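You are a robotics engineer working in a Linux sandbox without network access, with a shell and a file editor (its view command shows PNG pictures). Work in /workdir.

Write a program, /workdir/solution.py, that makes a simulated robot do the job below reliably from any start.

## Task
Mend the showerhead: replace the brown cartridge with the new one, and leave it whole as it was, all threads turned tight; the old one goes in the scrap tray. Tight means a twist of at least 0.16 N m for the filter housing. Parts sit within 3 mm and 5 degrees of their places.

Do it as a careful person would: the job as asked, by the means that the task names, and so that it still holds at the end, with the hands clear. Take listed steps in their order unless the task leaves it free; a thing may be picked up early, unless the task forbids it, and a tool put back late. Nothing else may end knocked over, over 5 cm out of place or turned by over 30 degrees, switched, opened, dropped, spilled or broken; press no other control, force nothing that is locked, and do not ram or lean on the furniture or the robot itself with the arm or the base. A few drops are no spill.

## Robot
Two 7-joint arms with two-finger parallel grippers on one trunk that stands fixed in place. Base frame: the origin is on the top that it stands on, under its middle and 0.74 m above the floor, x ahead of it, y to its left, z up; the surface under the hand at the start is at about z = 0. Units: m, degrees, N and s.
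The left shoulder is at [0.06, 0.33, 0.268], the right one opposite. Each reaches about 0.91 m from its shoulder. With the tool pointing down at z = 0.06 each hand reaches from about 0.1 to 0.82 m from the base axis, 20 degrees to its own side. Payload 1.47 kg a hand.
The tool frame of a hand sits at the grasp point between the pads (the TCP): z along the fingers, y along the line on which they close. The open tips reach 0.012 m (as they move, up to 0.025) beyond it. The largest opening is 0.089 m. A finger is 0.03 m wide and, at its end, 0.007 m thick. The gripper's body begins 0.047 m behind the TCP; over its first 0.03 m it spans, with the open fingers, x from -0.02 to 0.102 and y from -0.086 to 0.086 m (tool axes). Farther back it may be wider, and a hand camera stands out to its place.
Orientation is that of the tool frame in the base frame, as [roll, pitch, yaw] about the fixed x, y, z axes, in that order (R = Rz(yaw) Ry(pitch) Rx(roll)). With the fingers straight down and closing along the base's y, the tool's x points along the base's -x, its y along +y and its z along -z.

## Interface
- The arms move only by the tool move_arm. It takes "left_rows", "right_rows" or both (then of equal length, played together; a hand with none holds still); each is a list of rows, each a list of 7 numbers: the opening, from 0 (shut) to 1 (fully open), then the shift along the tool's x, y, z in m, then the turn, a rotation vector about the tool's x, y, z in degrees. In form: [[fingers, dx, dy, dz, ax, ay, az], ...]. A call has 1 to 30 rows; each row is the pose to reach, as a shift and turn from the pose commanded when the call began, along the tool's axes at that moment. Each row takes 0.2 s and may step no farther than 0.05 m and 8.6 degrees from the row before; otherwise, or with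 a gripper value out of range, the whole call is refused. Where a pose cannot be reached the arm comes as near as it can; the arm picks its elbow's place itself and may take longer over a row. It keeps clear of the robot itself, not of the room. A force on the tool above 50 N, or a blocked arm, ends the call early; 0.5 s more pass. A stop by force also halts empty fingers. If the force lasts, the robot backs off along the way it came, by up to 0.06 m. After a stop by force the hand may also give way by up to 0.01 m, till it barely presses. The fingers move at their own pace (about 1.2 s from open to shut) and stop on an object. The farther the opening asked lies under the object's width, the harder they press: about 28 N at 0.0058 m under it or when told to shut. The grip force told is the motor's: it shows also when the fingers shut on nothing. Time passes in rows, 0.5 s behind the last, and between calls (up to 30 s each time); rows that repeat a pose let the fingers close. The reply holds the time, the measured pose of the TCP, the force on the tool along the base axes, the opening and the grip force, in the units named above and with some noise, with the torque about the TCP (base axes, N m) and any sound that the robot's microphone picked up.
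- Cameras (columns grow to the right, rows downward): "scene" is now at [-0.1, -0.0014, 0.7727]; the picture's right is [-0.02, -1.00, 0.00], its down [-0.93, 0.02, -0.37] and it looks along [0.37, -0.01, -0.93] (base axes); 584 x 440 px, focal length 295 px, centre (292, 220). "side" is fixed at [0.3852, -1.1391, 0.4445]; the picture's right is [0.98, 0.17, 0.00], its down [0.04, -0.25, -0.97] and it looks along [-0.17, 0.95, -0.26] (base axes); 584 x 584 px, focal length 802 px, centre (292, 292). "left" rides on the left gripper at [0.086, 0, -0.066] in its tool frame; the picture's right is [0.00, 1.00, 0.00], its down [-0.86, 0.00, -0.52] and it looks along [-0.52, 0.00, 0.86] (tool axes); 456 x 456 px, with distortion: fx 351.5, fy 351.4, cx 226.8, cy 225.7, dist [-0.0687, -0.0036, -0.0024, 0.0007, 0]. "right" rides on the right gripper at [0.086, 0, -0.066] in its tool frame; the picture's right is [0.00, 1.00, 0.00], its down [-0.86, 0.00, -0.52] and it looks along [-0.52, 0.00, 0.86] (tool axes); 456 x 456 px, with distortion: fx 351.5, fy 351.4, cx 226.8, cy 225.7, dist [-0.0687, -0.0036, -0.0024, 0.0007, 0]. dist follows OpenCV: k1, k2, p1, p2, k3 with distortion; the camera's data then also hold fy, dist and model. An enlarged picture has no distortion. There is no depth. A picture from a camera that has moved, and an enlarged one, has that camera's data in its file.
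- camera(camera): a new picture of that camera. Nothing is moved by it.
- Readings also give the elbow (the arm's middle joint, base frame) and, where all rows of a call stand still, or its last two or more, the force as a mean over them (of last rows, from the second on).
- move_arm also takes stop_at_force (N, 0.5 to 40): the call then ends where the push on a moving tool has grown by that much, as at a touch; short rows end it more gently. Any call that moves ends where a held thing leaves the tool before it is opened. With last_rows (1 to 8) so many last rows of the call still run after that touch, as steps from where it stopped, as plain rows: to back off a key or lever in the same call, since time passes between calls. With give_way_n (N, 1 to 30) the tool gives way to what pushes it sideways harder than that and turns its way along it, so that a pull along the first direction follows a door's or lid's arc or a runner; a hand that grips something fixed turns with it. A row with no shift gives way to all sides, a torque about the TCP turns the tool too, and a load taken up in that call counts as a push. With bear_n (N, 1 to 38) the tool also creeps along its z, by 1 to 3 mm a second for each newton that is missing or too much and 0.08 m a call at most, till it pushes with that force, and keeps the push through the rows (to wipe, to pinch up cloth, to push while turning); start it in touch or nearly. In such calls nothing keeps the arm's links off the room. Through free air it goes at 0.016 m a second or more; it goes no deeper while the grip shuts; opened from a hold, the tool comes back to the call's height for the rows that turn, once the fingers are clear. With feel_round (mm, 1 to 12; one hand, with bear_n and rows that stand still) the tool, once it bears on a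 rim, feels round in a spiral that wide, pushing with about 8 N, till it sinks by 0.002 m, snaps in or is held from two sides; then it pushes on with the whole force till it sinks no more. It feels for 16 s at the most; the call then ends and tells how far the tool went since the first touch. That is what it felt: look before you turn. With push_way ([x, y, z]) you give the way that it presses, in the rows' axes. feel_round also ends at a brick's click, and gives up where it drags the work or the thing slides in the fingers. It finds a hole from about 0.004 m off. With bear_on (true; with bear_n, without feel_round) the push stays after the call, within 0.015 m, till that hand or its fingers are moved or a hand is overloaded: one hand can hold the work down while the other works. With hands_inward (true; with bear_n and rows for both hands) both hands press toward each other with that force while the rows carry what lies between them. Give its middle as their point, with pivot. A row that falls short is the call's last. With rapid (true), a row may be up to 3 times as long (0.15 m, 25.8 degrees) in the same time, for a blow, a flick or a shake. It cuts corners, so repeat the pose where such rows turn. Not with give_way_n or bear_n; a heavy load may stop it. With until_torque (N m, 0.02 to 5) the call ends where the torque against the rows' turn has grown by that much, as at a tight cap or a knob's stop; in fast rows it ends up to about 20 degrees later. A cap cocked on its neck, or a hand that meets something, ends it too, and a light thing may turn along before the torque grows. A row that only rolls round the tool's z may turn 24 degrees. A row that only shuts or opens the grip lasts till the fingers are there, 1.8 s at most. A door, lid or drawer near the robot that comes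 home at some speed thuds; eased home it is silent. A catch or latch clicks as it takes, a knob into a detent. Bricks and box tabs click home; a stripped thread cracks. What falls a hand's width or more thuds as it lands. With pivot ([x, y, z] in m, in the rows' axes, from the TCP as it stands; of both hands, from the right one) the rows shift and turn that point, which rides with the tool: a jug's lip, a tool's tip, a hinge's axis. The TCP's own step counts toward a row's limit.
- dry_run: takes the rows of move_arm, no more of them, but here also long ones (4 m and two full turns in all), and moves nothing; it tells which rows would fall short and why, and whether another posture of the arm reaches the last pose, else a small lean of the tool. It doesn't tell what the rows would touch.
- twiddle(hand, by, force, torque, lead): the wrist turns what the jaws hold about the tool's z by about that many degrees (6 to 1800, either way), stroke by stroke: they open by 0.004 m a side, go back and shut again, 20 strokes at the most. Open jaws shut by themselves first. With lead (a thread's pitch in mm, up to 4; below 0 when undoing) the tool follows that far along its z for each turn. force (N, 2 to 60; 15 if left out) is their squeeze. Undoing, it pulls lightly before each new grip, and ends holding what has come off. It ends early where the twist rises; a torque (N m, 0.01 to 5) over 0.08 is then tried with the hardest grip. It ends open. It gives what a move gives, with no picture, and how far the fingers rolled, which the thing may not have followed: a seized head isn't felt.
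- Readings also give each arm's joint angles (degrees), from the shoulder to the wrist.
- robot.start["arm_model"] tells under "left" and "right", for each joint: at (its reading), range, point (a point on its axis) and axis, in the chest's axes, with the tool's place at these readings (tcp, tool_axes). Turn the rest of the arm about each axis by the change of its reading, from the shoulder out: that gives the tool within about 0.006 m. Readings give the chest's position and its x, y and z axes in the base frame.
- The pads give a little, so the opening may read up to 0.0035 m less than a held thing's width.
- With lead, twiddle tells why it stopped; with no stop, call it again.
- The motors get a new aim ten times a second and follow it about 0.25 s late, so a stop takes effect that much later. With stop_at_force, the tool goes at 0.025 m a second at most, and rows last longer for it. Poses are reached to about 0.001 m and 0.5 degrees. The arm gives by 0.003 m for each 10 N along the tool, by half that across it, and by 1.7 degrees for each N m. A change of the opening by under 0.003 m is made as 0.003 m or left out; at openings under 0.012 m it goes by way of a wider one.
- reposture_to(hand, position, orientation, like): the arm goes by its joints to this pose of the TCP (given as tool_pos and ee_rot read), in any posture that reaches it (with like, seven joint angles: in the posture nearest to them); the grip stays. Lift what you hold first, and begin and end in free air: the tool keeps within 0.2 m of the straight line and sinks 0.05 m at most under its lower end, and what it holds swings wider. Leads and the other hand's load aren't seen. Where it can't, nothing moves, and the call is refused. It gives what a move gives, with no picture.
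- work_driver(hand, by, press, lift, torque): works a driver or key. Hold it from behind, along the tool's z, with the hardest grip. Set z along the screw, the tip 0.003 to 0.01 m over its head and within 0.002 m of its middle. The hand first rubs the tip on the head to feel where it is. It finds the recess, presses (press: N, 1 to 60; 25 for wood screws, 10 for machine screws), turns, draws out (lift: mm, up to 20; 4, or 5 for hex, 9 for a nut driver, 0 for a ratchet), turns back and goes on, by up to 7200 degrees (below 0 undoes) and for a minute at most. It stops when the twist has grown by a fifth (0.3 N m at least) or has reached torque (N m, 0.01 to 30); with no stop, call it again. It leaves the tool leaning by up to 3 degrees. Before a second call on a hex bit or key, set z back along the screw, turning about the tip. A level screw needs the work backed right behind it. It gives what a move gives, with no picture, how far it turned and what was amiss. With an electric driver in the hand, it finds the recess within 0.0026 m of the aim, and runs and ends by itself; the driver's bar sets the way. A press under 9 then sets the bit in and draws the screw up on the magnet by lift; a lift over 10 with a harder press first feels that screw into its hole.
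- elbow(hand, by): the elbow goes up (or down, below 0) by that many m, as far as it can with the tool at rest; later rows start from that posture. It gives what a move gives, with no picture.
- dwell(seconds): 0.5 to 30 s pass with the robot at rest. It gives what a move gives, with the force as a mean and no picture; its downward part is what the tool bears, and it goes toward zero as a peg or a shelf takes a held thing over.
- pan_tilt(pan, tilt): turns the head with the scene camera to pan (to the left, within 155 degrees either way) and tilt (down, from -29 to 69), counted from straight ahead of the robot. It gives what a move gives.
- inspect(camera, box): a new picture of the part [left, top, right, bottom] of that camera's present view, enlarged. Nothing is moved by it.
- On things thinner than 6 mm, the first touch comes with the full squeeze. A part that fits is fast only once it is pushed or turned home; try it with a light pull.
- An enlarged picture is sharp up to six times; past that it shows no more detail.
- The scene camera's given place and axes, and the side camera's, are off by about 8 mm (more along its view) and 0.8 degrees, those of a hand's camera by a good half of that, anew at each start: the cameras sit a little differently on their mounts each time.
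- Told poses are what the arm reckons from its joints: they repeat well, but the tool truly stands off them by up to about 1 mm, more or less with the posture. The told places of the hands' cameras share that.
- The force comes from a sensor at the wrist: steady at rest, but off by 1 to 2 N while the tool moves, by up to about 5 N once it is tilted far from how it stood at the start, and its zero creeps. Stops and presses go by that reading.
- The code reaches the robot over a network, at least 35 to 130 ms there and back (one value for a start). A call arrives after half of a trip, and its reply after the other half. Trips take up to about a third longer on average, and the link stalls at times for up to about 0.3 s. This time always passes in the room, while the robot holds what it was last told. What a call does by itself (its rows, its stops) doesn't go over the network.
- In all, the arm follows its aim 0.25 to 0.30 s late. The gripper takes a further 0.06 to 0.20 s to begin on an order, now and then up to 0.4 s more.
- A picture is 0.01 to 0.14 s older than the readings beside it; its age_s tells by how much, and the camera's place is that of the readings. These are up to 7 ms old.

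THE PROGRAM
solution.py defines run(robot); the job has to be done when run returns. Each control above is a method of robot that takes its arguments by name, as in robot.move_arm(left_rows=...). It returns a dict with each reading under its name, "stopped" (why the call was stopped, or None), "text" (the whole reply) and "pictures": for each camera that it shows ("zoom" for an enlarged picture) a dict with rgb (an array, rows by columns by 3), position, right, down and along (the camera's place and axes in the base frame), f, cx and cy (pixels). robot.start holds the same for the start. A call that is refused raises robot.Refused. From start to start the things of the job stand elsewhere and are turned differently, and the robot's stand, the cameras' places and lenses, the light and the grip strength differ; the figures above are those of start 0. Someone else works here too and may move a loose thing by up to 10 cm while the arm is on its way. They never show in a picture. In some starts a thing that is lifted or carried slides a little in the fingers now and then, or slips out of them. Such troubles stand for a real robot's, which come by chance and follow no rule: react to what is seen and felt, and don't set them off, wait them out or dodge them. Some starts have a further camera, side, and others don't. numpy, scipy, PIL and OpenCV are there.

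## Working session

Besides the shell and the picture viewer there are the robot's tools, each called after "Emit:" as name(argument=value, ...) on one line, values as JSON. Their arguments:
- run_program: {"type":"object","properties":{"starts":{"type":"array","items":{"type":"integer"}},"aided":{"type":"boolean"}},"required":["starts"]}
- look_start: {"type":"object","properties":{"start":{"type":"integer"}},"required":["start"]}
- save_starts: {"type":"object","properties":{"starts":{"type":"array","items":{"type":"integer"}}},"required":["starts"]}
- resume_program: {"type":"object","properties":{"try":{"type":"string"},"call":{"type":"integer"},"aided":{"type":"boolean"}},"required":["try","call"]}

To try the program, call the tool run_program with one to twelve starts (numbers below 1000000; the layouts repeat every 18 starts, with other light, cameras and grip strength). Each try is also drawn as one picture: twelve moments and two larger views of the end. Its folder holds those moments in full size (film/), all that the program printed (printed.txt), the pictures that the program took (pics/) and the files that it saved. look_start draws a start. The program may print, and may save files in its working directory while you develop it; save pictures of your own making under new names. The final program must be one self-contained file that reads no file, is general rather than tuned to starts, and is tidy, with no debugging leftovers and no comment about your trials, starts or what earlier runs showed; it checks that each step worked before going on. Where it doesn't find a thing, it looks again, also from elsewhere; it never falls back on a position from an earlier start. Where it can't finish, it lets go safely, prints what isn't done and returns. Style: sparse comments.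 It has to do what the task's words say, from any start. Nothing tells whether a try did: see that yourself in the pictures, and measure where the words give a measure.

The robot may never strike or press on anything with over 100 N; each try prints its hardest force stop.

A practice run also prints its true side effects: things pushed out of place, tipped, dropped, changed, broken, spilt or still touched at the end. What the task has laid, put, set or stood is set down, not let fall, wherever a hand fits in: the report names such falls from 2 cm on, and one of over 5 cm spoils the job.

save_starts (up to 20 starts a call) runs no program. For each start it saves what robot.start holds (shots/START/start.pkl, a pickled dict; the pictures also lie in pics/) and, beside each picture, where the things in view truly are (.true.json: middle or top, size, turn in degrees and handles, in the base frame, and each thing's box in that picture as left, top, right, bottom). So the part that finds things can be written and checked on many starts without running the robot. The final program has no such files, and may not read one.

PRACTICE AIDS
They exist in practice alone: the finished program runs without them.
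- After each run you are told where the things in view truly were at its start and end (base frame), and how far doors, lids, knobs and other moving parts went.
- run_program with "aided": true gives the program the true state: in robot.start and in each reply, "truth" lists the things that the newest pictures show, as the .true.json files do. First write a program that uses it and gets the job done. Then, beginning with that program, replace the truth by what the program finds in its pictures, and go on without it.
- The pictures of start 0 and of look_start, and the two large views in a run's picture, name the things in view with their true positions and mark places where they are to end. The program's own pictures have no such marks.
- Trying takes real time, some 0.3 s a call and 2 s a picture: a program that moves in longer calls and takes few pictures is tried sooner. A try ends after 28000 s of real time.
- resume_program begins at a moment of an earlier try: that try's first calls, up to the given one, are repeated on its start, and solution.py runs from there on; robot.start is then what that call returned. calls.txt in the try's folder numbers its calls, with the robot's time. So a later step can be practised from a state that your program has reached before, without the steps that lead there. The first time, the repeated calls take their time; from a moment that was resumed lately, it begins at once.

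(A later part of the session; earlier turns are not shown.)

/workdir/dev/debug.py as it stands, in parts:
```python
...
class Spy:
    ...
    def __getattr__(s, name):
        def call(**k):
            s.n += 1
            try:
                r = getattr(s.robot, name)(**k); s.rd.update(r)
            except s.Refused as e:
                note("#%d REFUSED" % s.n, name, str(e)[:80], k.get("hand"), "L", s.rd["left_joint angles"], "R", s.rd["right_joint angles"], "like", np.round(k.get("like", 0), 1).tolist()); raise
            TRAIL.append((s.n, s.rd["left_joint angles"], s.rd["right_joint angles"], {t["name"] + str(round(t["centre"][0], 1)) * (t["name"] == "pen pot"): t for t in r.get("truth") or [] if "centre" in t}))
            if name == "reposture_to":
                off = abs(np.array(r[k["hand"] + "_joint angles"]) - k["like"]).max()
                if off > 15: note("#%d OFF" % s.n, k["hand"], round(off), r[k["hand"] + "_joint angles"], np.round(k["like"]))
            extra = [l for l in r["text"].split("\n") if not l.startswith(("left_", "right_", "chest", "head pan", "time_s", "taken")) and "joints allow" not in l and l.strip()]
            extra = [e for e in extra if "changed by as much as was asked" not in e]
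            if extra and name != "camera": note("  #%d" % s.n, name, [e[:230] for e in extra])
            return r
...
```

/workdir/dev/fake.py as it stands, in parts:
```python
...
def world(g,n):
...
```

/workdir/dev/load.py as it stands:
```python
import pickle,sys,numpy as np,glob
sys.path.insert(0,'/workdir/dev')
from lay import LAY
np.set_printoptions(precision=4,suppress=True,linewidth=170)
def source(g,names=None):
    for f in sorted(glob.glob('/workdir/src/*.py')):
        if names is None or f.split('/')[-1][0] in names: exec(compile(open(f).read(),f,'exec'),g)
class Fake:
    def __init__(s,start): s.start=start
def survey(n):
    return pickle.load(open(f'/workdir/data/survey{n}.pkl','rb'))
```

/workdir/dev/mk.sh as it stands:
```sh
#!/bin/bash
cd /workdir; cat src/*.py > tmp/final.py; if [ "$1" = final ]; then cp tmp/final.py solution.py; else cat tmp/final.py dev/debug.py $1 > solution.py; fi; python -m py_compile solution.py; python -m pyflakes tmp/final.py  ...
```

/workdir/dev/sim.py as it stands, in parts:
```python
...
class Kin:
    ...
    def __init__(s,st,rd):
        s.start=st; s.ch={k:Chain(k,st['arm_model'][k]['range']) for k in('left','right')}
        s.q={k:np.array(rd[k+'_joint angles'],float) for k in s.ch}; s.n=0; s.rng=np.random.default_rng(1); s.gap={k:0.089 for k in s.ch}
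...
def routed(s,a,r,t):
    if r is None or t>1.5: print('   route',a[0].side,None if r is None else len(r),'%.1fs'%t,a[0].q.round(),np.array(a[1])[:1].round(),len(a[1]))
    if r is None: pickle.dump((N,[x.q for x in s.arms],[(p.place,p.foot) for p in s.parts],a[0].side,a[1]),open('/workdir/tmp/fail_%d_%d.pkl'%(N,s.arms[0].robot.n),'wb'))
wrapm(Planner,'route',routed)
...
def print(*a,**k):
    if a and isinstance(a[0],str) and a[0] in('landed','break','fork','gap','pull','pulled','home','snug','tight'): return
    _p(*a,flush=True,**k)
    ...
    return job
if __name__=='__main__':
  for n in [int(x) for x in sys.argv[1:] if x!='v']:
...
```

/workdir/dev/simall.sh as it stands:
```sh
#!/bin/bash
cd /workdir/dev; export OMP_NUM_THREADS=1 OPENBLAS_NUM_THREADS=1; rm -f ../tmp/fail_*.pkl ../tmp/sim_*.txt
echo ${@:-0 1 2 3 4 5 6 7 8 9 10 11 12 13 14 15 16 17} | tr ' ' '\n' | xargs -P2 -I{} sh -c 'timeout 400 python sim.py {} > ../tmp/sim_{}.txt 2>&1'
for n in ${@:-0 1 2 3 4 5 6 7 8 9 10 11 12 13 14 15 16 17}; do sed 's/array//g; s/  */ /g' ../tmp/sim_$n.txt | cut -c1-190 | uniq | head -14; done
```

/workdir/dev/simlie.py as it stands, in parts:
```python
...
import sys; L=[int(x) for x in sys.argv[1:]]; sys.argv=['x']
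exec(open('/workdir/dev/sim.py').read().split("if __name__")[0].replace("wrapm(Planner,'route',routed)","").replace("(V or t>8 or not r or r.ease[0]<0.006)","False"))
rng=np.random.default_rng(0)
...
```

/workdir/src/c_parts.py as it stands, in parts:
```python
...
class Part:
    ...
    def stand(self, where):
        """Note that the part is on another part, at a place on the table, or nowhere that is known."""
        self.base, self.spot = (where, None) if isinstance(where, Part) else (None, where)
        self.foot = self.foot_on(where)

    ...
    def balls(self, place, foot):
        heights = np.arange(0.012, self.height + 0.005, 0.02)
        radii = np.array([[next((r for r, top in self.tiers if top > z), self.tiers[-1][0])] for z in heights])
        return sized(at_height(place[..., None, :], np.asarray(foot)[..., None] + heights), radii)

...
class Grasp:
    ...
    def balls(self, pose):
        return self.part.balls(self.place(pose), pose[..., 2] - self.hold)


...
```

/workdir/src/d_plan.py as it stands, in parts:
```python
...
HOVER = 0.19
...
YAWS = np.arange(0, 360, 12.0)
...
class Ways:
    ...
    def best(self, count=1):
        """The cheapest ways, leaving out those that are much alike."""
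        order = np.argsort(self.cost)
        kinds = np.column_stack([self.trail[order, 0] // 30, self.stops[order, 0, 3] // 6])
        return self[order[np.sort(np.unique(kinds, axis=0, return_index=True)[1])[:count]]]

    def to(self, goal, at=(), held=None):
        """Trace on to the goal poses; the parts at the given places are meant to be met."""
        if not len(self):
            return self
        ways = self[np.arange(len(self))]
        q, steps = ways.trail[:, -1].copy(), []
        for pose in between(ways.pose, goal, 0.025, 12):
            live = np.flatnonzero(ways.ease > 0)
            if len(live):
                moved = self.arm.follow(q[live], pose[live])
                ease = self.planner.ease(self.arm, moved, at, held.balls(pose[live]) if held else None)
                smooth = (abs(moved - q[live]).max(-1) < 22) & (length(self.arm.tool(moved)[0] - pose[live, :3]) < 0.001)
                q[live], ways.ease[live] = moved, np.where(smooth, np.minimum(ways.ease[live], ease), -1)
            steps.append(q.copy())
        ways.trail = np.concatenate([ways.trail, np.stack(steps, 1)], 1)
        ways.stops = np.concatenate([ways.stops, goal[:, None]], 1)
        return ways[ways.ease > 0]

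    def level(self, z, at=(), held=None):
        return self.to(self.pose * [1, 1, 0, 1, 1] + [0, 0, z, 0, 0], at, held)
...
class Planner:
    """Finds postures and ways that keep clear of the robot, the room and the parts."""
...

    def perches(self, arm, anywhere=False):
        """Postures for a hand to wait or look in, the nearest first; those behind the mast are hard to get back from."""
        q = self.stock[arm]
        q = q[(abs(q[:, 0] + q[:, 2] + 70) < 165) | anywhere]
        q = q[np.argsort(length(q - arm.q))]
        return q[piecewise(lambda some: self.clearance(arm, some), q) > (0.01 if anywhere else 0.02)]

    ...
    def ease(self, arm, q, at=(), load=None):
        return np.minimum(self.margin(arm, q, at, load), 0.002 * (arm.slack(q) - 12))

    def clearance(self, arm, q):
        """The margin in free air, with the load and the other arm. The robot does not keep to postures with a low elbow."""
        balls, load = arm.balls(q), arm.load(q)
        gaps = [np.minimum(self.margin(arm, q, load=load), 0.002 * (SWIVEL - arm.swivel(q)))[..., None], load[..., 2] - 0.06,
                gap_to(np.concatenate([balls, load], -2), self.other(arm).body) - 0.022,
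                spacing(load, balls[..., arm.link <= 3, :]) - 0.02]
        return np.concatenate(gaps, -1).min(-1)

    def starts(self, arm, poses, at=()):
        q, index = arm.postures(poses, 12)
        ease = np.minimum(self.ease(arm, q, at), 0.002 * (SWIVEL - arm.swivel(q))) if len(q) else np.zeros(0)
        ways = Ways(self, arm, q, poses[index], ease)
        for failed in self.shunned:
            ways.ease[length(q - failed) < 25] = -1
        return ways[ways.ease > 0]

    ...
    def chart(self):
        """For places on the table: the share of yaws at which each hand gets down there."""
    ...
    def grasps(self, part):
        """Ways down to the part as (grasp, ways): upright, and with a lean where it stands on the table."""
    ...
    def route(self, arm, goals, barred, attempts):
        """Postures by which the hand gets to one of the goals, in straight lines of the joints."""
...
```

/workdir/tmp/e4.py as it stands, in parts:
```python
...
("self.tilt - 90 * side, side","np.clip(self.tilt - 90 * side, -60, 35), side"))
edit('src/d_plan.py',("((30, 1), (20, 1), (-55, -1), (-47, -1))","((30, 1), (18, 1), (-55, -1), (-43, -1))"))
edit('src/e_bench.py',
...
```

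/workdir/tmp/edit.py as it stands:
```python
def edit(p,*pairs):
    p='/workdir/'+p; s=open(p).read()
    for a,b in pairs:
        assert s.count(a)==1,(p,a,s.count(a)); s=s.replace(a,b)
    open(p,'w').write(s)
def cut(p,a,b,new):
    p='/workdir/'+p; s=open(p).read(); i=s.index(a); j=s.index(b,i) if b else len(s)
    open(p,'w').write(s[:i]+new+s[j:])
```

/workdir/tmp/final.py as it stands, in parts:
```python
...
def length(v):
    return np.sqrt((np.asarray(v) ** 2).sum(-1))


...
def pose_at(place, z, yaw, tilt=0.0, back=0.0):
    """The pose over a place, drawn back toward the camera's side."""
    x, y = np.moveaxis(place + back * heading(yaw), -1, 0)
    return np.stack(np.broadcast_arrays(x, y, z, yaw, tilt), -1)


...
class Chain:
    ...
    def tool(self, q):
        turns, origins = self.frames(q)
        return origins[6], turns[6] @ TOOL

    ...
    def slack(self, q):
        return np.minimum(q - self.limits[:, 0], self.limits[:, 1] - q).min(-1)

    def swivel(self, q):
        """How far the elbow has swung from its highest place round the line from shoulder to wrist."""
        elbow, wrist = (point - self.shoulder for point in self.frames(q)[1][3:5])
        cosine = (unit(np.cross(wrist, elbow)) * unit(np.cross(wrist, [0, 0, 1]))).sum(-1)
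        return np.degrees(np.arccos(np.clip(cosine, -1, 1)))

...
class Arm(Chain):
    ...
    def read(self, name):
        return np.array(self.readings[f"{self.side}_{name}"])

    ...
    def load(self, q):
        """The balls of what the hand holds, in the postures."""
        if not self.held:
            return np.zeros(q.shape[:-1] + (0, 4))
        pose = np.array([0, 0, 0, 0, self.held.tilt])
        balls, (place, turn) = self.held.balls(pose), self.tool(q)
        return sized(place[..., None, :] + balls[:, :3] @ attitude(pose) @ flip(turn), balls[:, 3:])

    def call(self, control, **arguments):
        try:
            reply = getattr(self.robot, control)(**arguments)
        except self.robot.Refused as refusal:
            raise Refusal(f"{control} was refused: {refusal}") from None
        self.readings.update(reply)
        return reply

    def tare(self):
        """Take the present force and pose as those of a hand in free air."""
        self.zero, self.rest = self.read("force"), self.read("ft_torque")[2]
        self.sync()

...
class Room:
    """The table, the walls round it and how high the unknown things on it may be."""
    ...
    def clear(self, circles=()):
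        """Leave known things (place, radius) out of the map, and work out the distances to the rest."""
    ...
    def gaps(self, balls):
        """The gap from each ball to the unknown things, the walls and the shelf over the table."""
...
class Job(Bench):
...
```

Emit:
run_program(starts=[47,39,45,42,52,37], aided=true)

```text
start 47: the program ran to its end; ended at 993 s after 690 calls; force stops 0; side effects: none; picture: runs/044_start47/film.png
truly, at the start (base frame, m): spray head middle [0.161, -0.027, 0.028], turned -90.0 degrees; new cartridge middle [0.182, -0.245, 0.027], turned -173.0 degrees; filter housing middle [0.161, -0.027, 0.088], turned -90.0 degrees; scrap tray top [0.227, 0.148, 0.004], turned -90.0 degrees; pen pot middle [0.365, 0.13, 0.05], turned -97.0 degrees; leaflet middle [0.473, -0.22, 0.133], turned -108.0 degrees; scrap tray middle [0.227, 0.148, 0.011], turned -90.0 degrees
truly, at the end (base frame, m): spray head middle [0.16, -0.022, 0.028], turned -78.0 degrees; new cartridge middle [0.16, -0.022, 0.052], turned -146.0 degrees; vitamin cartridge middle [0.311, -0.019, 0.012], turned -150.0 degrees; filter housing middle [0.04, -0.141, 0.044], turned 72.0 degrees; brown cartridge middle [0.228, 0.146, 0.031], turned -106.0 degrees; scrap tray top [0.227, 0.148, 0.004], turned -90.0 degrees; scrap tray middle [0.227, 0.148, 0.011], turned -90.0 degrees; leaflet middle [0.473, -0.22, 0.133], turned -108.0 degrees; pen pot middle [0.365, 0.13, 0.05], turned -97.0 degrees
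#243 Trying again: the two hands did not get to the brown cartridge.
#268 Trying again: the left arm found no route.
#325 Trying again: the brown cartridge slipped out of the fingers.
#407 Trying again: the new cartridge slipped out of the fingers.
#442 Trying again: the new cartridge slipped out of the fingers.
#684 Stopped: test over.

start 39: the program ran to its end; ended at 597 s after 418 calls; force stops 0; side effects: none; picture: runs/044_start39/film.png
truly, at the start (base frame, m): spray head middle [0.109, -0.151, 0.028], turned -122.0 degrees; new cartridge middle [0.254, -0.403, 0.027], turned 122.0 degrees; filter housing middle [0.109, -0.151, 0.088], turned -122.0 degrees; scrap tray top [0.211, 0.051, 0.004], turned -57.0 degrees; leaflet middle [0.469, -0.258, 0.133], turned -96.0 degrees; pen pot middle [0.365, 0.03, 0.05], turned -97.0 degrees; scrap tray middle [0.211, 0.051, 0.011], turned -57.0 degrees; face tissues box middle [0.585, -0.83, 0.06], turned -81.0 degrees
truly, at the end (base frame, m): spray head middle [0.113, -0.154, 0.028], turned -107.0 degrees; new cartridge middle [0.113, -0.154, 0.051], turned -26.0 degrees; vitamin cartridge middle [0.22, -0.169, 0.012], turned -108.0 degrees; strainer middle [0.22, -0.169, 0.026], turned -108.0 degrees; filter housing middle [0.22, -0.259, 0.044], turned 4.0 degrees; brown cartridge middle [0.212, 0.049, 0.031], turned 116.0 degrees; scrap tray top [0.211, 0.051, 0.004], turned -57.0 degrees; scrap tray middle [0.211, 0.051, 0.011], turned -57.0 degrees; pen pot middle [0.365, 0.03, 0.05], turned -97.0 degrees; leaflet middle [0.469, -0.258, 0.133], turned -96.0 degrees
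#237 Trying again: the brown cartridge slipped out of the fingers.
#318 Trying again: the new cartridge slipped out of the fingers.
#412 Stopped: test over.

start 45: the program ran to its end; ended at 606 s after 198 calls; force stops 0; side effects: none; picture: runs/044_start45/film.png
truly, at the start (base frame, m): spray head middle [0.157, -0.002, 0.028], turned 125.0 degrees; new cartridge middle [0.073, 0.169, 0.027], turned 23.0 degrees; filter housing middle [0.157, -0.002, 0.088], turned 125.0 degrees; scrap tray top [0.034, -0.188, 0.004], turned 90.0 degrees
truly, at the end (base frame, m): spray head middle [0.157, -0.002, 0.028], turned 140.0 degrees; new cartridge middle [0.073, 0.169, 0.027], turned 23.0 degrees; vitamin cartridge middle [0.157, -0.003, 0.084], turned 141.0 degrees; strainer middle [0.157, -0.003, 0.098], turned 141.0 degrees; filter housing middle [0.221, -0.11, 0.044], turned -84.0 degrees; brown cartridge middle [0.157, -0.002, 0.051], turned 140.0 degrees; scrap tray top [0.034, -0.188, 0.004], turned 90.0 degrees
#154 Trying again: the right arm found no route.
#159 Trying again: the right arm found no route.
#167 Trying again: the right arm found no route.
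#172 Trying again: the right arm found no route.
#177 Trying again: the right arm found no route.
#182 Trying again: the right arm found no route.
#187 Trying again: the right arm found no route.
#192 Stopped: the right arm found no route.

start 42: the program ran to its end; ended at 788 s after 518 calls; force stops 0; side effects: none; picture: runs/044_start42/film.png
truly, at the start (base frame, m): spray head middle [0.181, -0.111, 0.028], turned -30.0 degrees; new cartridge middle [0.183, -0.36, 0.027], turned -92.0 degrees; filter housing middle [0.181, -0.111, 0.088], turned -30.0 degrees; scrap tray top [0.125, 0.106, 0.004], turned -95.0 degrees; leaflet middle [0.471, -0.222, 0.133], turned -98.0 degrees; pen pot middle [0.365, 0.13, 0.05], turned -97.0 degrees; face tissues box middle [0.585, -0.73, 0.06], turned -81.0 degrees; scrap tray middle [0.125, 0.106, 0.011], turned -95.0 degrees
truly, at the end (base frame, m): spray head middle [0.18, -0.109, 0.028], turned -23.0 degrees; new cartridge middle [0.181, -0.11, 0.052], turned -162.0 degrees; vitamin cartridge middle [0.279, -0.17, 0.012], turned -156.0 degrees; strainer middle [0.279, -0.17, 0.026], turned -156.0 degrees; filter housing middle [0.039, -0.14, 0.044], turned 143.0 degrees; brown cartridge middle [0.126, 0.105, 0.031], turned 168.0 degrees; scrap tray top [0.125, 0.106, 0.004], turned -95.0 degrees; leaflet middle [0.471, -0.222, 0.133], turned -98.0 degrees; scrap tray middle [0.125, 0.106, 0.011], turned -95.0 degrees; pen pot middle [0.365, 0.13, 0.05], turned -97.0 degrees
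#344 Trying again: the new cartridge slipped out of the fingers.
#512 Stopped: test over.

start 52: the program ran to its end; ended at 914 s after 636 calls; force stops 0; side effects: none; picture: runs/044_start52/film.png
truly, at the start (base frame, m): spray head middle [0.214, 0.213, 0.028], turned -123.0 degrees; new cartridge middle [0.158, -0.033, 0.027], turned -68.0 degrees; filter housing middle [0.214, 0.213, 0.088], turned -123.0 degrees; scrap tray top [0.181, 0.484, 0.004], turned -65.0 degrees; pen pot middle [0.365, 0.53, 0.05], turned -97.0 degrees; leaflet middle [0.461, 0.244, 0.133], turned -91.0 degrees; scrap tray middle [0.181, 0.484, 0.011], turned -65.0 degrees; face tissues box middle [0.585, -0.33, 0.06], turned -81.0 degrees; pen pot middle [0.585, 0.83, 0.05], turned -99.0 degrees
truly, at the end (base frame, m): spray head middle [0.213, 0.213, 0.028], turned -112.0 degrees; new cartridge middle [0.213, 0.214, 0.052], turned 139.0 degrees; vitamin cartridge middle [0.041, 0.159, 0.012], turned 164.0 degrees; strainer middle [0.041, 0.159, 0.026], turned 164.0 degrees; filter housing middle [0.25, 0.339, 0.044], turned 62.0 degrees; brown cartridge middle [0.177, 0.486, 0.031], turned -64.0 degrees; scrap tray top [0.18, 0.483, 0.004], turned -64.0 degrees; leaflet middle [0.461, 0.244, 0.133], turned -91.0 degrees; scrap tray middle [0.18, 0.483, 0.011], turned -64.0 degrees; pen pot middle [0.365, 0.53, 0.05], turned -97.0 degrees
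#346 Trying again: the brown cartridge slipped out of the fingers.
#462 Trying again: the new cartridge slipped out of the fingers.
#551 Trying again: the new cartridge slipped out of the fingers.
#630 Stopped: test over.

start 37: the program ran to its end; ended at 566 s after 359 calls; force stops 0; side effects: sf spent was dropped, not set down; picture: runs/044_start37/film.png
truly, at the start (base frame, m): spray head middle [0.159, -0.202, 0.028], turned -75.0 degrees; new cartridge middle [0.246, -0.527, 0.027], turned -54.0 degrees; filter housing middle [0.159, -0.202, 0.088], turned -75.0 degrees; scrap tray top [0.171, 0.067, 0.004], turned -119.0 degrees; pen pot middle [0.365, 0.03, 0.05], turned -97.0 degrees; leaflet middle [0.475, -0.295, 0.133], turned -95.0 degrees; scrap tray middle [0.171, 0.067, 0.011], turned -119.0 degrees
truly, at the end (base frame, m): spray head middle [0.282, -0.11, 0.028], turned -42.0 degrees; new cartridge middle [0.246, -0.527, 0.027], turned -54.0 degrees; vitamin cartridge middle [0.19, -0.2, 0.012], turned -114.0 degrees; strainer middle [0.19, -0.199, 0.026], turned -114.0 degrees; filter housing middle [0.25, -0.29, 0.044], turned 122.0 degrees; brown cartridge middle [0.379, -0.046, 0.021], turned 76.0 degrees; scrap tray top [0.171, 0.067, 0.004], turned -119.0 degrees; face tissues box middle [0.585, -0.83, 0.06], turned -81.0 degrees; leaflet middle [0.476, -0.296, 0.133], turned -95.0 degrees; pen pot middle [0.365, 0.031, 0.05], turned -97.0 degrees; scrap tray middle [0.171, 0.067, 0.011], turned -119.0 degrees
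#294 Trying again: the brown cartridge slipped out of the fingers.
#329 Trying again: no hand can get at the brown cartridge.
#333 Trying again: no hand can get at the brown cartridge.
#337 Trying again: no hand can get at the brown cartridge.
#341 Trying again: no hand can get at the brown cartridge.
#345 Trying again: no hand can get at the brown cartridge.
#349 Trying again: no hand can get at the brown cartridge.
#353 Stopped: no hand can get at the brown cartridge.
```

```bash
cd /workdir && sed -n '/land /,$p' runs/044_start45/log.txt | tail -n 48 | cut -c1-330 | sed 's/array//g; s/  */ /g' | head -36; echo ======; grep -E "REFUSED|None \[|OFF|Trying|begin" runs/044_start47/log.txt | sed 's/array//g; s/  */ /g; s/reposture_to it found no way there; nothing moved//' | cut -c1-250 | head -40; echo ====; sed -n '/DROPPED/,$p' runs/044_start37/log.txt | grep -v route | head -14 | cut -c1-200
```

```text
#68 land left None z 0.0840 d 0.3 [-2. 4.1 19. ]
#116 transfer filter housing ('left', ([ 0.22, -0.11]), 'tilt', 0, '', 'ease 0.022', ([24., 24., 24., 12., 0., 0., 0.]), ([0.19 , 0.1085, 0.176 , 0.176 , 0.176 , 0.055 , 0.19 ])) 1.0s
#117 route left 2 0.0s
#122 begin left [ 0.1566 -0.0019 0.1899 24.1 -0. ] dq 1.0 ease 0.022 None
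#123 locate spray head left [ 0.157 -0.0028] err [ 0. -0.8] z 0.259 0
#127 locate spray head left [ 0.1572 -0.0026] err [ 0.2 -0.6] z 0.235 0
#131 transfer filter housing ('left', ([ 0.22, -0.11]), 'tilt', 0, '', 'ease 0.026', ([24., 24., 12., 0., 0., 0.]), ([0.1085, 0.176 , 0.176 , 0.176 , 0.055 , 0.19 ])) 0.1s
#145 land left filter housing z 0.0550 d 0.2 [-0.1 1.2 3.3]
#151 locate filter housing left [ 0.2212 -0.1105] err [ 0.2 -0.5] z 0.261 0
#151 transfer vitamin cartridge ('right', ([0.19, 0.16]), 'tilt', 0, '', 'ease 0.030', ([300., 300., 300., 318., 336., 336., 336.]), ([0.19 , 0.0985, 0.1195, 0.1195, 0.1195, 0.0265, 0.19 ])) 5.7s
#152 route left 2 0.0s
#154 route right None [([ 44., -27., -25., 112., -3., 94., 83.]), ([ 106., 14., -145., 100., -6., 122., 155.])] [-141. 27. -148. 145. 16. 59. 120.] 1 5.7s
#154 route right None [([ 44., -27., -25., 112., -3., 94., 83.]), ([ 106., 14., -145., 100., -6., 122., 155.])] [-141. 27. -148. 145. 16. 59. 120.] 1 31.0s
#154 Trying again: the right arm found no route.
#158 transfer vitamin cartridge ('right', ([0.19, 0.16]), 'tilt', 0, '', 'ease 0.030', ([336., 336., 336., 348., 360., 360., 360.]), ([0.19 , 0.0985, 0.1195, 0.1195, 0.1195, 0.0265, 0.19 ])) 6.7s
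#159 route right None [([ 44., -27., -25., 112., -4., 94., 82.]), ([ 106., 14., -145., 100., -6., 122., 155.])] [-141. 27. -148. 145. 16. 59. 84.] 1 6.1s
#159 route right None [([ 44., -27., -25., 112., -4., 94., 82.]), ([ 106., 14., -145., 100., -6., 122., 155.])] [-141. 27. -148. 145. 16. 59. 84.] 1 30.3s
#159 Trying again: the right arm found no route.
#163 transfer vitamin cartridge ('right', ([0.19, 0.16]), 'tilt', 0, '', 'ease 0.030', ([12., 12., 12., 30., 48., 48., 48.]), ([0.19 , 0.0985, 0.1195, 0.1195, 0.1195, 0.0265, 0.19 ])) 6.5s
#164 route right None [([ 44., -28., -25., 113., -4., 93., 82.]), ([ 106., 14., -145., 100., -6., 122., 155.])] [-141. 27. -148. 145. 16. 59. 48.] 1 6.0s
#164 route left 2 0.0s
#167 route right None [([113., -27., -94., 85., -18., 97., 60.]), ([ 106., 14., -145., 100., -6., 122., 155.])] [-141. 27. -148. 145. 16. 59. 48.] 1 28.4s
#167 Trying again: the right arm found no route.
#171 transfer vitamin cartridge ('right', ([0.19, 0.16]), 'tilt', 0, '', 'ease 0.030', ([120., 120., 120., 144., 168., 168., 168.]), ([0.19 , 0.0985, 0.1195, 0.1195, 0.1195, 0.0265, 0.19 ])) 6.4s
#172 route right None [([112., -27., -94., 85., -18., 97., 60.]), ([ 106., 14., -145., 100., -6., 122., 155.])] [-141. 27. -148. 145. 16. 59. -60.] 1 6.6s
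#172 route right None [([112., -27., -94., 85., -18., 97., 60.]), ([ 106., 14., -145., 100., -6., 122., 155.])] [-141. 27. -148. 145. 16. 59. -60.] 1 28.7s
#172 Trying again: the right arm found no route.
#176 transfer vitamin cartridge ('right', ([0.19, 0.16]), 'tilt', 0, '', 'ease 0.027', ([48., 48., 48., 60., 72., 72., 72.]), ([0.19 , 0.0985, 0.1195, 0.1195, 0.1195, 0.0265, 0.19 ])) 6.1s
#177 route right None [([112., -26., -94., 85., -18., 97., 60.]), ([ 106., 14., -145., 100., -6., 121., 155.])] [-141. 27. -148. 145. 16. 59. 12.] 1 6.4s
#177 route right None [([112., -26., -94., 85., -18., 97., 60.]), ([ 106., 14., -145., 100., -6., 121., 155.])] [-141. 27. -148. 145. 16. 59. 12.] 1 31.2s
#177 Trying again: the right arm found no route.
#181 transfer vitamin cartridge ('right', ([0.19, 0.16]), 'tilt', 0, '', 'ease 0.033', ([336., 336., 336., 312., 288., 288., 288.]), ([0.19 , 0.0985, 0.1195, 0.1195, 0.1195, 0.0265, 0.19 ])) 6.4s
#182 route right None [([112., -26., -94., 85., -18., 97., 60.]), ([ 106., 14., -145., 100., -6., 122., 155.])] [-55. 33. 133. 144. -27. 63. 120.] 1 5.3s
#182 route right None [([112., -26., -94., 85., -18., 97., 60.]), ([ 106., 14., -145., 100., -6., 122., 155.])] [-55. 33. 133. 144. -27. 63. 120.] 1 24.1s
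#182 Trying again: the right arm found no route.
#186 transfer vitamin cartridge ('right', ([0.19, 0.16]), 'tilt', 0, '', 'ease 0.030', ([156., 156., 156., 174., 192., 192., 192.]), ([0.19 , 0.0985, 0.1195, 0.1195, 0.1195, 0.0265, 0.19 ])) 6.3s
======
#31 bench None [ 0.1592 -0.0244] 4.6s
#35 begin left [ 0.1593 -0.0241 0.1902 -180. 0. ] dq 1.0 ease 0.015 150
#120 begin left [ 0.1618 -0.0262 0.1903 -36.2002 -0.1 ] dq 1.0 ease 0.022 None
#155 begin left [ 0.1607 -0.0258 0.1898 -72.0005 0.3 ] dq 2.0 ease 0.031 None
#199 begin right [ 0.1593 -0.02 0.1905 -252.0029 14.9003] dq 5.0 ease 0.016 None
#202 REFUSED  left L [6.2, -16.2, 37.9, 106.6, 3.7, 90.6, -21.2] R [126.4, -21.7, -45.4, 136.6, -21.4, 74.7, -14.4] like [3.7, -8.9, 50.8, 96.4, 4.8, 93.9, 10.6]
#204 REFUSED  left L [24.9, 15.9, 38.7, 89.5, -4.7, 101.4, 1.7] R [126.3, -21.7, -45.4, 136.6, -21.4, 74.7, -14.5] like [42.1, 47.7, 40.8, 72.8, -13.1, 111.9, 24.0]
#204 route left None [([ 25., 16., 39., 90., -5., 101., 2.]), ([126., -22., -45., 137., -21., 75., -14.])] [ 42. 48. 41. 73. -13. 112. 24.] 1 4.7s
#215 begin left [ 0.206 -0.1038 0.1599 -59.9 44.8 ] dq 1.0 ease 0.016 None
#223 REFUSED  right L [42.8, 46.9, 39.4, 73.2, -12.3, 111.4, 23.4] R [107.7, -29.8, -16.1, 131.2, -9.3, 80.1, 3.8] like [131.3, -23.7, -49.4, 136.5, -23.9, 75.7, -12.0]
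#223 route right None [([ 43., 47., 39., 73., -12., 111., 23.]), ([108., -30., -16., 131., -9., 80., 4.])] [131. -24. -49. 137. -24. 76. -12.] 1 4.4s
#230 begin right [ 0.1588 -0.0209 0.1893 -252.2 14.9 ] dq 5.0 ease 0.016 None
#235 REFUSED  left L [31.7, 41.9, 42.2, 74.5, 11.1, 99.9, 4.1] R [125.8, -21.8, -44.7, 137.0, -21.7, 74.4, -14.0] like [42.1, 47.7, 40.8, 72.8, -13.1, 111.9, 24.0]
#235 route left None [([ 32., 42., 42., 74., 11., 100., 4.]), ([126., -22., -45., 137., -22., 74., -14.])] [ 42. 48. 41. 73. -13. 112. 24.] 1 4.5s
#243 begin left [ 0.2058 -0.1039 0.16 -59.9293 45. ] dq 2.0 ease 0.016 None
#243 Trying again: the two hands did not get to the brown cartridge.
#263 begin right [ 0.159 -0.0198 0.1906 -252.2746 14.7 ] dq 3.0 ease 0.016 None
#263 route left None [([ -2., 22., 72., 76., -23., 106., -12.]), ([ 88., -16., -10., 138., -10., 71., -24.])] [-138. -48. -139. 73. -13. 112. 24.] 1 6.2s
#268 route left None [([ -2., 22., 72., 77., -23., 106., -12.]), ([ 58., -32., -69., 104., -6., 97., -108.])] [-138. -48. -139. 73. -13. 112. 24.] 1 27.6s
#268 Trying again: the left arm found no route.
#282 begin right [ 0.1569 -0.0216 0.1903 -228. 15. ] dq 2.0 ease 0.008 None
#287 begin left [ 0.2061 -0.1041 0.1595 -59.7162 45.2007] dq 1.0 ease 0.008 None
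#325 Trying again: the brown cartridge slipped out of the fingers.
#337 begin left [ 0.1613 -0.027 0.1897 -143.8995 0.3 ] dq 1.0 ease 0.031 None
#353 REFUSED  left L [26.3, -36.9, 36.9, 145.1, -48.8, -3.5, -33.1] R [33.0, -40.8, -18.4, 123.2, -18.1, 104.0, -36.7] like [4.9, -37.1, 44.5, 143.1, -80.8, -24.5, -18.0]
#358 begin left [ 0.226 0.1505 0.1902 -167.8995 0.1 ] dq 1.0 ease 0.033 None
#391 begin left [ 0.1814 -0.2449 0.1893 -12. -0.1 ] dq 0.0 ease 0.015 None
#407 Trying again: the new cartridge slipped out of the fingers.
#421 begin left [ 0.1859 -0.2444 0.1902 -12.5007 -0.1 ] dq 1.0 ease 0.020 None
#442 Trying again: the new cartridge slipped out of the fingers.
#451 begin left [ 0.1614 -0.0269 0.1905 0.2 -0. ] dq 3.0 ease 0.034 None
#484 begin left [ 0.2372 -0.1715 0.19 24. -0. ] dq 1.0 ease 0.036 None
#609 begin left [ 0.2212 -0.1694 0.1891 24. -0. ] dq 1.0 ease 0.040 None
#666 begin left [ 0.1607 -0.0239 0.1902 24.0979 -0.4 ] dq 2.0 ease 0.042 None
====
#290 DROPPED brown cartridge head [ 0.2871 -0.1075  0.1662 23.9    15.1   ]
#292 SLIP right brown cartridge hand [ 0.2871 -0.1075  0.1662 23.9    15.1   ] gap 0.0557 t 481.1
      right [('strainer', [0.19, -0.199, 0.026], 0, None), ('brown cartridge', [0.379, -0.046, 0.021], 90, None)]
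      scene [('strainer', [0.19, -0.199, 0.026], 0, None), ('brown cartridge', [0.379, -0.046, 0.021], 90, None)]
#294 Trying again: the brown cartridge slipped out of the fingers.
#298 transfer brown cartridge ('left', array([ 0.13, -0.11]), 'tilt', 0, '', 'ease 0.032', array([276., 276., 276., 270., 264., 264., 264.]), array([0.19 , 0.079, 0.126, 0.126, 0.126, 0.055, 0.19 ])) 
#309 begin left [  0.2824  -0.1091   0.1908 275.8     -0.1   ] dq 3.0 ease 0.032 None
#310 locate spray head left [ 0.2821 -0.1098] err [0.1 0.2] z 0.253 0
#313 locate spray head left [ 0.2821 -0.1098] err [0.1 0.2] z 0.192 0
#325 locate brown cartridge left None err None z 0.491 90 lie None 0.7s
#329 locate brown cartridge left [ 0.3791 -0.0455] err [0.1 0.5] z 0.460 90 lie 170 2.1s
#329 pickup 170 None 0.4s
#329 Trying again: no hand can get at the brown cartridge.
#333 pickup 170 None 0.3s
```

```bash
cd /workdir && cat > dev/replay.py <<'EOF'
"""a Job in the state of a run's call, on the kinematic robot: job=at('044_start45',154)"""
import sys; _a=sys.argv; sys.argv=['x']; sys.path.insert(0,'/workdir/dev')
exec(open('/workdir/dev/sim.py').read().split("if __name__")[0].replace("    if r is None: pickle.dump","    if 0: pickle.dump")); sys.argv=_a
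def at(run,n):
    trail,rv,model=pickle.load(open(f'/workdir/runs/{run}/trail.pkl','rb'))
    st=dict(fake.world(g,0)[0]); st['arm_model']=model; seen={}
    for k,l,r,tr in trail:
        if k>n: break
        rd={'left_joint angles':l,'right_joint angles':r}; seen.update(tr)
    job=Job(Kin(st,rd)); job.call('dwell')
    for a in job.arms: a.tare()
    job.room=Room.__new__(Room); vars(job.room).update(rv); job.room.clear()
    for p in job.parts:
        t=seen.get(p.name)
        if t:
            c=np.array(t['centre'][:2]); on=p is not job.head and length(c-seen['spray head']['centre'][:2])<0.01
            p.stand(job.head if on else job.tray if p is job.old and length(c-seen['scrap tray']['centre'][:2])<0.03 else c)
    job.planner=Planner(job.arms,job.room,job.parts); job.planner.chart(); return job
EOF
cat > tmp/t.py <<'EOF'
exec(open('/workdir/dev/replay.py').read())
job=at('044_start45',154); P=job.planner; L,R=job.arms
print(R.q,R.pose,P.clearance(R,R.q),R.slack(R.q),R.swivel(R.q)); print(job.room.normals,job.room.walls)
for q in ([-141,27,-148,145,16,59,120],[-55,33,133,144,-27,63,120]):
    q=np.array(q,float); print(q,P.clearance(R,q),R.swivel(q),R.tool(q)[0])
w=P.starts(R,pose_at(job.head.place,HOVER,YAWS))
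print(np.unique(np.round(np.column_stack([w.trail[:,0,:4]/10])),axis=0).astype(int)*10, w.ease.max())
for held,w in P.grasps(job.vitamin): 
    print(w.arm.side,len(w),w.ease.max(initial=0)); b=w.best(8); print(np.column_stack([b.trail[:,0].round(),b.cost,b.ease]))
qs=P.perches(R)[:40]; print([int(P.route(R,[q],[],30) is not None) for q in qs[::4]])
EOF
cd dev && python ../tmp/t.py 2>&1 | cut -c1-200
```

```text
[ 106.    13.5 -145.   100.    -5.6  121.6  154.8] [   0.2682   -0.5116    0.4019 -198.3303  -32.9714] 0.01389581751823425 20.19999999999999 11.561549426160557
[[-1.  0.]
 [ 1. -0.]
 [ 0.  1.]
 [-0. -1.]] [0.43 0.7  0.73 0.71]
[-141.   27. -148.  145.   16.   59.  120.] 0.05990675988714545 16.58806119620791 [ 0.159  -0.0023  0.1927]
[-55.  33. 133. 144. -27.  63. 120.] 0.057595224948897315 27.894357627367867 [ 0.1583 -0.0024  0.1898]
[[-160   40 -130  140]
 [-140   30 -150  150]
 [ -80   20  150  150]
 [ -60   30  130  140]
 [ -40  -40   80  120]
 [ -40  -30   90  120]
 [ -40  -20  100  120]
 [ -40   50  120  140]
 [   0  -50   60  140]
 [  10   20   80  120]
 [  10   30   90  120]
 [  10   40  100  120]
 [  20  -40   50  140]
 [ 100  -20  -30  150]
 [ 120  -30  -50  140]
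 [ 140  -50  -60  140]
 [ 140   20  -80  120]
 [ 140   30  -90  120]
 [ 140   40 -100  120]] 0.04952629186673448
left 536 0.03634553486171325
[[ 69.     -22.       5.     145.       2.      57.      84.      -1.5642   0.0331]
 [ 69.     -22.       5.     145.       2.      57.      72.      -1.5616   0.0331]
 [ 69.     -22.       5.     145.       2.      57.      96.      -1.5601   0.0331]
 [ 69.     -22.       5.     145.       2.      57.      60.      -1.5525   0.0331]
 [ 69.     -22.       5.     145.       2.      57.     108.      -1.5496   0.0331]
 [ 69.     -22.       5.     145.       2.      57.      48.      -1.5378   0.0331]
 [ 69.     -22.       5.     145.       2.      57.     120.      -1.5336   0.0331]
 [102.     -24.     -26.     145.     -12.      58.      84.      -1.5228   0.0334]]
right 482 0.03386119224856429
[[125.     -33.     -47.     144.     -27.      63.     144.      -1.3386   0.0339]
 [125.     -33.     -47.     144.     -27.      63.     132.      -1.3341   0.0339]
 [125.     -33.     -47.     144.     -27.      63.     120.      -1.3266   0.0339]
 [125.     -33.     -47.     144.     -27.      63.     108.      -1.3161   0.0339]
 [125.     -33.     -47.     144.     -27.      63.      96.      -1.3029   0.0339]
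 [125.     -33.     -47.     144.     -27.      63.      84.      -1.2873   0.0339]
 [125.     -33.     -47.     144.     -27.      63.      72.      -1.2695   0.0339]
 [125.     -33.     -47.     144.     -27.      63.      60.      -1.2496   0.0339]]
[1, 1, 1, 1, 1, 1, 1, 1, 1, 1]
```

```bash
cd /workdir && cat > tmp/t.py <<'EOF'
exec(open('/workdir/dev/replay.py').read())
np.set_printoptions(precision=0,suppress=True,linewidth=220)
for run,n in(('044_start45',154),('044_start47',263),('044_start37',200),('044_start39',200),('044_start52',200)):
    job=at(run,n); P=job.planner
    for A in job.arms:
        q=np.tile(A.q,(24,1)); q[:,0]=np.arange(-172.5,180,15); q[:,1]=0; q[:,2]=0
        print(run,A.side,round(A.q[0]),1000*job.room.gaps(A.balls(q)[...,A.link==1,:]).min(-1))
print(A.limits.T)
job=at('044_start45',154); P=job.planner; L,R=job.arms
pts=np.array([R.q,[106,0,-145,100,0,90,120],[-55,0,16,100,0,90,120],[-55,0,133,110,0,80,120],[-55,33,133,144,-27,63,120]],float)
for a,b in zip(pts,pts[1:]): q=np.linspace(a,b,16); print(1000*P.clearance(R,q),R.swivel(q).max())
EOF
cd dev && python ../tmp/t.py 2>&1 | cut -c1-220
```

```text
044_start45 left 44 [204. 204. 204. 204. 204. 204. 204. 204. 192. 175. 156. 137. 119. 103.  93.  89.  91.  99. 113. 129. 148. 166. 183. 199.]
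044_start45 right 106 [104. 107. 107. 107. 107. 107. 107. 107. 105.  92.  77.  60.  42.  22.   3. -14. -22. -15.   1.  20.  40.  58.  76.  91.]
044_start47 left -2 [ 61.  66.  75.  89. 106. 125. 145. 164. 171. 171. 171. 171. 171. 171. 171. 171. 164. 145. 125. 106.  89.  75.  66.  61.]
044_start47 right 88 [237. 218. 200. 186. 176. 169. 165. 168. 176. 190. 207. 226. 245. 264. 269. 269. 269. 269. 269. 269. 269. 269. 269. 257.]
044_start37 left 37 [-29. -31. -25. -11.   7.  27.  46.  64.  81.  95. 101. 101. 101. 101. 101.  91.  74.  56.  36.  17.  -1. -15. -24. -29.]
044_start37 right 86 [237. 219. 204. 194. 189. 188. 191. 196. 205. 219. 236. 255. 275. 286. 286. 286. 286. 286. 286. 286. 286. 286. 276. 257.]
044_start39 left 98 [-29. -24. -15.  -1.  16.  35.  55.  74.  85.  85.  85.  85.  85.  85.  85.  85.  74.  55.  35.  16.  -1. -15. -24. -29.]
044_start39 right 108 [253. 233. 215. 200. 188. 181. 181. 187. 198. 214. 233. 252. 271. 282. 282. 282. 282. 282. 282. 282. 282. 282. 282. 272.]
044_start52 left 86 [246. 227. 209. 194. 181. 173. 171. 176. 185. 199. 216. 235. 255. 270. 270. 270. 270. 270. 270. 270. 270. 270. 270. 266.]
044_start52 right 68 [-49. -44. -35. -21.  -4.  15.  35.  54.  68.  68.  68.  68.  68.  68.  68.  68.  54.  35.  15.  -4. -21. -35. -44. -49.]
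[[-175. -116. -175.   -3. -175.  -95. -175.]
 [ 175.  118.  175.  181.  175.  178.  175.]]
[14. 14. 14. 14. 14. 14. 14. 14. 14. 14. 14. 14. 14. 14. 14. 14.] 11.561549426160557
[ 14.   1. -11. -19. -19. -12.  -0.  13.  14.  14.  14.  14.  14.  14.  14.  14.] 8.537736462515939e-07
[14. 67. 80. 80. 80. 80. 80. 80. 80. 80. 80. 80. 80. 73. 80. 80.] 1.2074182697257333e-06
[80. 80. 80. 80. 80. 80. 80. 80. 81. 80. 76. 73. 69. 65. 62. 58.] 27.894357627367867
```

```bash
cd /workdir && cat > tmp/e.py <<'EOF'
exec(open('/workdir/tmp/edit.py').read())
edit('src/d_plan.py',('''    def perches(self, arm, anywhere=False):''','''    def attainable(self, arm, q):
        """Whether the shoulder can turn to each posture, and the arm need not go all the way round to it."""
        turns = np.arange(-175, 176, 5)
        gaps = self.room.gaps(arm.balls(np.outer(turns, np.eye(7)[0]))[:, 0])
        stops = np.cumsum(gaps < min(0, np.interp(arm.q[0], turns, gaps)) - 0.003)
        return (abs(np.interp(q[:, 0], turns, stops) - np.interp(arm.q[0], turns, stops)) < 1) & (q[:, 0] + q[:, 2] > -250)

    def perches(self, arm, anywhere=False):'''),
('''q = q[(abs(q[:, 0] + q[:, 2] + 70) < 165) | anywhere]''','''q = q[self.attainable(arm, q) & ((abs(q[:, 0] + q[:, 2] + 70) < 165) | anywhere)]'''),
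('''        return ways[ways.ease > 0]

    def here''','''        return ways[(ways.ease > 0) & self.attainable(arm, q)]

    def here'''))
EOF
python tmp/e.py; grep -h -c "" /dev/null; grep -E "Trying|Stopped" runs/03[4-9]*/log.txt runs/04*/log.txt | sed -E 's/log.txt:#[0-9]+ //; s/ Not done.*//; s/runs\///' | grep -v -E "slipped|test over" | sort | uniq -c | cut -c1-150; dev/simall.sh
```

```text
0
      1 034_start20/Stopped: the right arm found no route.
      3 034_start20/Trying again: the right arm found no route.
      1 034_start21/Trying again: the two hands did not get to the brown cartridge.
      1 034_start23/Stopped: the right arm could not make way.
      3 034_start23/Trying again: the new cartridge has moved.
      1 034_start24/Stopped: no hand can get at the brown cartridge.
      3 034_start24/Trying again: no hand can get at the brown cartridge.
      1 035_start28/Trying again: the brown cartridge has moved.
      3 035_start29/Trying again: the left arm could not make way.
      1 035_start29/Trying again: the two hands did not get to the brown cartridge.
      1 035_start34/Stopped: no hand can get at the vitamin cartridge.
      1 035_start34/Trying again: no hand can get at the vitamin cartridge.
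      1 035_start44/Stopped: the right arm could not make way.
      3 035_start44/Trying again: the right arm could not make way.
      1 037_start41/Trying again: the new cartridge has moved.
      1 037_start42/Trying again: the hand met something at the new cartridge.
      1 037_start43/Trying again: the two hands did not get to the brown cartridge.
      1 037_start45/Trying again: the new cartridge has moved.
      1 037_start47/Trying again: the two hands did not get to the brown cartridge.
      1 037_start49/Trying again: the right arm found no route.
      1 041_start39/Stopped: no hand can get at the new cartridge.
      5 041_start39/Trying again: no hand can get at the new cartridge.
      1 041_start60/Stopped: no hand can get at the new cartridge.
      1 041_start60/Trying again: no hand can get at the new cartridge.
      2 041_start60/Trying again: the fingers missed the new cartridge.
      1 042_start39/Stopped: no hand can get at the new cartridge.
      6 042_start39/Trying again: no hand can get at the new cartridge.
      1 042_start41/Stopped: no hand can get at the filter housing.
      2 042_start41/Trying again: no hand can get at the filter housing.
      4 042_start41/Trying again: the filter housing was lost.
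      1 042_start42/Stopped: no hand can get at the new cartridge.
      6 042_start42/Trying again: no hand can get at the new cartridge.
      1 042_start43/Stopped: the brown cartridge is still fast.
      1 042_start47/Stopped: no hand can get at the brown cartridge.
      5 042_start47/Trying again: no hand can get at the brown cartridge.
      1 042_start47/Trying again: the brown cartridge has moved.
      1 042_start47/Trying again: the left arm found no route.
      1 042_start47/Trying again: the two hands did not get to the brown cartridge.
      1 042_start52/Stopped: no hand can get at the new cartridge.
      5 042_start52/Trying again: no hand can get at the new cartridge.
      1 042_start52/Trying again: the new cartridge has moved.
      1 042_start60/Stopped: no hand can get at the new cartridge.
      6 042_start60/Trying again: no hand can get at the new cartridge.
      1 043_start39/Stopped: the brown cartridge was lost.
      1 043_start43/Stopped: no hand can get at the brown cartridge.
      6 043_start43/Trying again: no hand can get at the brown cartridge.
      1 043_start45/Stopped: the new cartridge would not go to its place.
      1 043_start47/Stopped: the right hand was stopped on its way.
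      7 043_start47/Trying again: the right hand was stopped on its way.
      1 043_start54/Trying again: the new cartridge has moved.
      1 044_start37/Stopped: no hand can get at the brown cartridge.
      6 044_start37/Trying again: no hand can get at the brown cartridge.
      1 044_start45/Stopped: the right arm found no route.
      7 044_start45/Trying again: the right arm found no route.
      1 044_start47/Trying again: the left arm found no route.
      1 044_start47/Trying again: the two hands did not get to the brown cartridge.
== layout 0
 bench None [ 0.208 -0.071]
 transfer new cartridge ('left', ([ 0.1 , -0.17]), 'tilt', 30, 'swing', 'ease 0.015') 11.2s
 done 51s
== layout 1
 bench [ 0.159 -0.202] [ 0.25 -0.11]
 done 103s
== layout 2
 bench [0.155 0.225] [ 0.16 -0.14]
 route right None 6.1s [ 84. 13. -65. 98. 19. 92. -156.] [[ -85. 10. -139. 114. -153. -75. 84.]] 2
 route right None 4.5s [ 34. -2. 9. 108. 0. 75. 36.] [[-83. -6. 107. 108. -5. 94. 156.]] 4
 done 64s
== layout 3
 bench None [ 0.109 -0.151]
 route right None 3.4s [137. -26. -76. 103. -57. 94. 108.] [[-123. 20. -93. 123. -4. 42. 60.]] 12
 done 24s
== layout 4
 bench [0.198 0.268] [0.22 0.13]
 done 37s
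== layout 5
 transfer new cartridge ('right', 'spray head', 'tilt', 0, 'swing', 'ease 0.004') 2.7s
 bench None [0.049 0.172]
 transfer brown cartridge ('right', 'scrap tray', 'tilt', 15.0, 'swing', 'ease 0.003') 2.2s
 route left None 3.3s [-65. 51. 109. 150. -12. 85. 60.] [[113. -26. -95. 85. -18. 97. 60.]] 7
 route left 4 2.2s [-119. 32. 111. 119. -24. 84. 36.] [[-43. 49. 125. 146. -40. 72. -96.]] 1
 route left 5 2.0s [-44. 48. 125. 146. -40. 72. -96.] [[148. -39. -32. 153. 158. -64. -96.]] 1
 done 62s
== layout 6
 bench None [ 0.181 -0.111]
 done 30s
== layout 7
 bench None [0.128 0.04 ]
 done 25s
== layout 8
 transfer new cartridge ('right', ([ 0.04, -0.14]), 'tilt', 30, 'swing', 'ease 0.004') 16.8s
 bench None [0.112 0.174]
 transfer filter housing ('right', ([-0.05, 0.16]), 'tilt', 0, '', 'ease 0.008') 16.6s
 route left None 3.1s [-112. 25. 132. 151. 9. 83. 36.] [[ 71. -26. -61. 96. -39. 95. 84.]] 12
 transfer new cartridge ('right', ([0.25, 0.19]), 'tilt', 30, '', 'ease 0.004') 11.4s
 transfer new cartridge ('right', ([0.25, 0.19]), 'tilt', 30, '', 'ease 0.005') 4.9s
 done 87s
== layout 9
 bench None [ 0.157 -0.002]
 done 32s
== layout 10
 bench [0.187 0.247] [0.16 0.1 ]
 route right None 3.3s [ 18. -5. 58. 127. 6. 56. 73.] [[-107. 18. -107. 111. 1. 90. 132.]] 9
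 done 100s
== layout 11
 bench None [ 0.161 -0.027]
 done 27s
== layout 12
 bench [0.123 0.178] [0.19 0.07]
 done 54s
== layout 13
 route left None 3.2s [ 28. 10. 13. 86. -2. 84. -138.] [[ -99. 13. -113. 99. 14. 91. -156.]] 5
 bench [ 0.195 -0.346] [0.25 0.13]
 route left None 3.2s [ 0. 8. 21. 106. 21. 72. -108.] [[ -86. 12. -128. 112. 17. 78. -108.]] 12
 route left 5 3.1s [ -18. -37. 2. 121. 12. 107. -132.] [[ 52. -19. 81. 113. 8. 60. -132.]] 49
 route left None 3.5s [ 95. 5. -58. 103. 1. 78. 132.] [[-101. 11. -110. 105. -18. 75. 84.]] 3
 route left None 5.6s [ 95. 5. -58. 103. 1. 78. 132.] [[-101. 11. -110. 105. -18. 75. 84.]] 3
 route left None 4.4s [ 95. 5. -58. 103. 1. 78. 132.] [[-17. -28. 94. 131. -5. 79. -48.]] 1
 route left None 3.5s [-17. -27. 94. 131. -6. 79. -47.] [[-109. -10. -100. 102. -18. 77. -84.]] 11
 route left None 4.4s [-17. -27. 94. 131. -6. 79. -47.] [[-63. -15. 87. 99. 4. 89. -60.]] 40
 route left None 13.1s [-17. -27. 94. 131. -6. 79. -47.] [[ 4. -28. 123. 91. 10. 82. -60.]] 200
 route left None 4.4s [-17. -27. 94. 131. -6. 79. -47.] [[-17. -25. 23. 114. 18. 77. -36.]] 3
 route left 3 4.2s [-17. -27. 94. 131. -6. 79. -47.] [[ 4. -28. 123. 91. 10. 82. -60.]] 200
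 route left 4 1.8s [ 24. -27. 51. 115. 10. 108. 156.] [[ -5. -29. 10. 126. 17. 72. 132.]] 8
== layout 14
 bench [0.207 0.291] [0.22 0.28]
 done 39s
== layout 15
 bench [0.169 0.213] [ 0.34 -0.11]
 route left 8 1.7s [ 92. -25. -132. 71. -18. 92. -108.] [[ 119. 30. -72. 107. 31. 66. -120.]] 1
 done 87s
== layout 16
 bench None [0.214 0.213]
 done 31s
== layout 17
 bench None [0.079 0.144]
 route left None 3.4s [-125. 38. 133. 127. -25. 93. 12.] [[ 57. -22. -87. 105. -7. 79. 84.]] 12
 done 23s
```

```bash
cd /workdir && tail -n 8 tmp/sim_13.txt | cut -c1-200; dev/mk.sh; tail -3 solution.py; cp -r src bak/src_045; df -h /workdir | tail -1; du -sh runs
```

```text
   route left None 3.5s [-17. -27.  94. 131.  -6.  79. -47.] [[-109.  -10. -100.  102.  -18.   77.  -84.]] 11
   route left None 4.4s [-17. -27.  94. 131.  -6.  79. -47.] [[-63. -15.  87.  99.   4.  89. -60.]] 40
   route left None 13.1s [-17. -27.  94. 131.  -6.  79. -47.] [[  4. -28. 123.  91.  10.  82. -60.]] 200
   route left None 4.4s [-17. -27.  94. 131.  -6.  79. -47.] [[-17. -25.  23. 114.  18.  77. -36.]] 3
   route left 3 4.2s [-17. -27.  94. 131.  -6.  79. -47.] [[  4. -28. 123.  91.  10.  82. -60.]] 200
   route left 4 1.8s [ 24. -27.  51. 115.  10. 108. 156.] [[ -5. -29.  10. 126.  17.  72. 132.]] 8
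   route left None 3.5s [ 98.  -6. -52. 102. -19.  86. 108.] [[ -94.   10. -124.  122.  -12.   80.  132.]] 8
   done 110s
1793 tmp/final.py
    note("peak MB", resource.getrusage(resource.RUSAGE_SELF).ru_maxrss // 1024, "cpu %.0f" % time.process_time())
    pickle.dump((TRAIL, JOBS and vars(JOBS[0].room) | dict(distance=None), robot.start['arm_model']), open('trail.pkl', 'wb'))
    LOG.close(); pickle.dump(LOOKS, open('looks.pkl', 'wb'))
/dev/vda        252G  5.2G   77G   7% /
3.3G	runs
```

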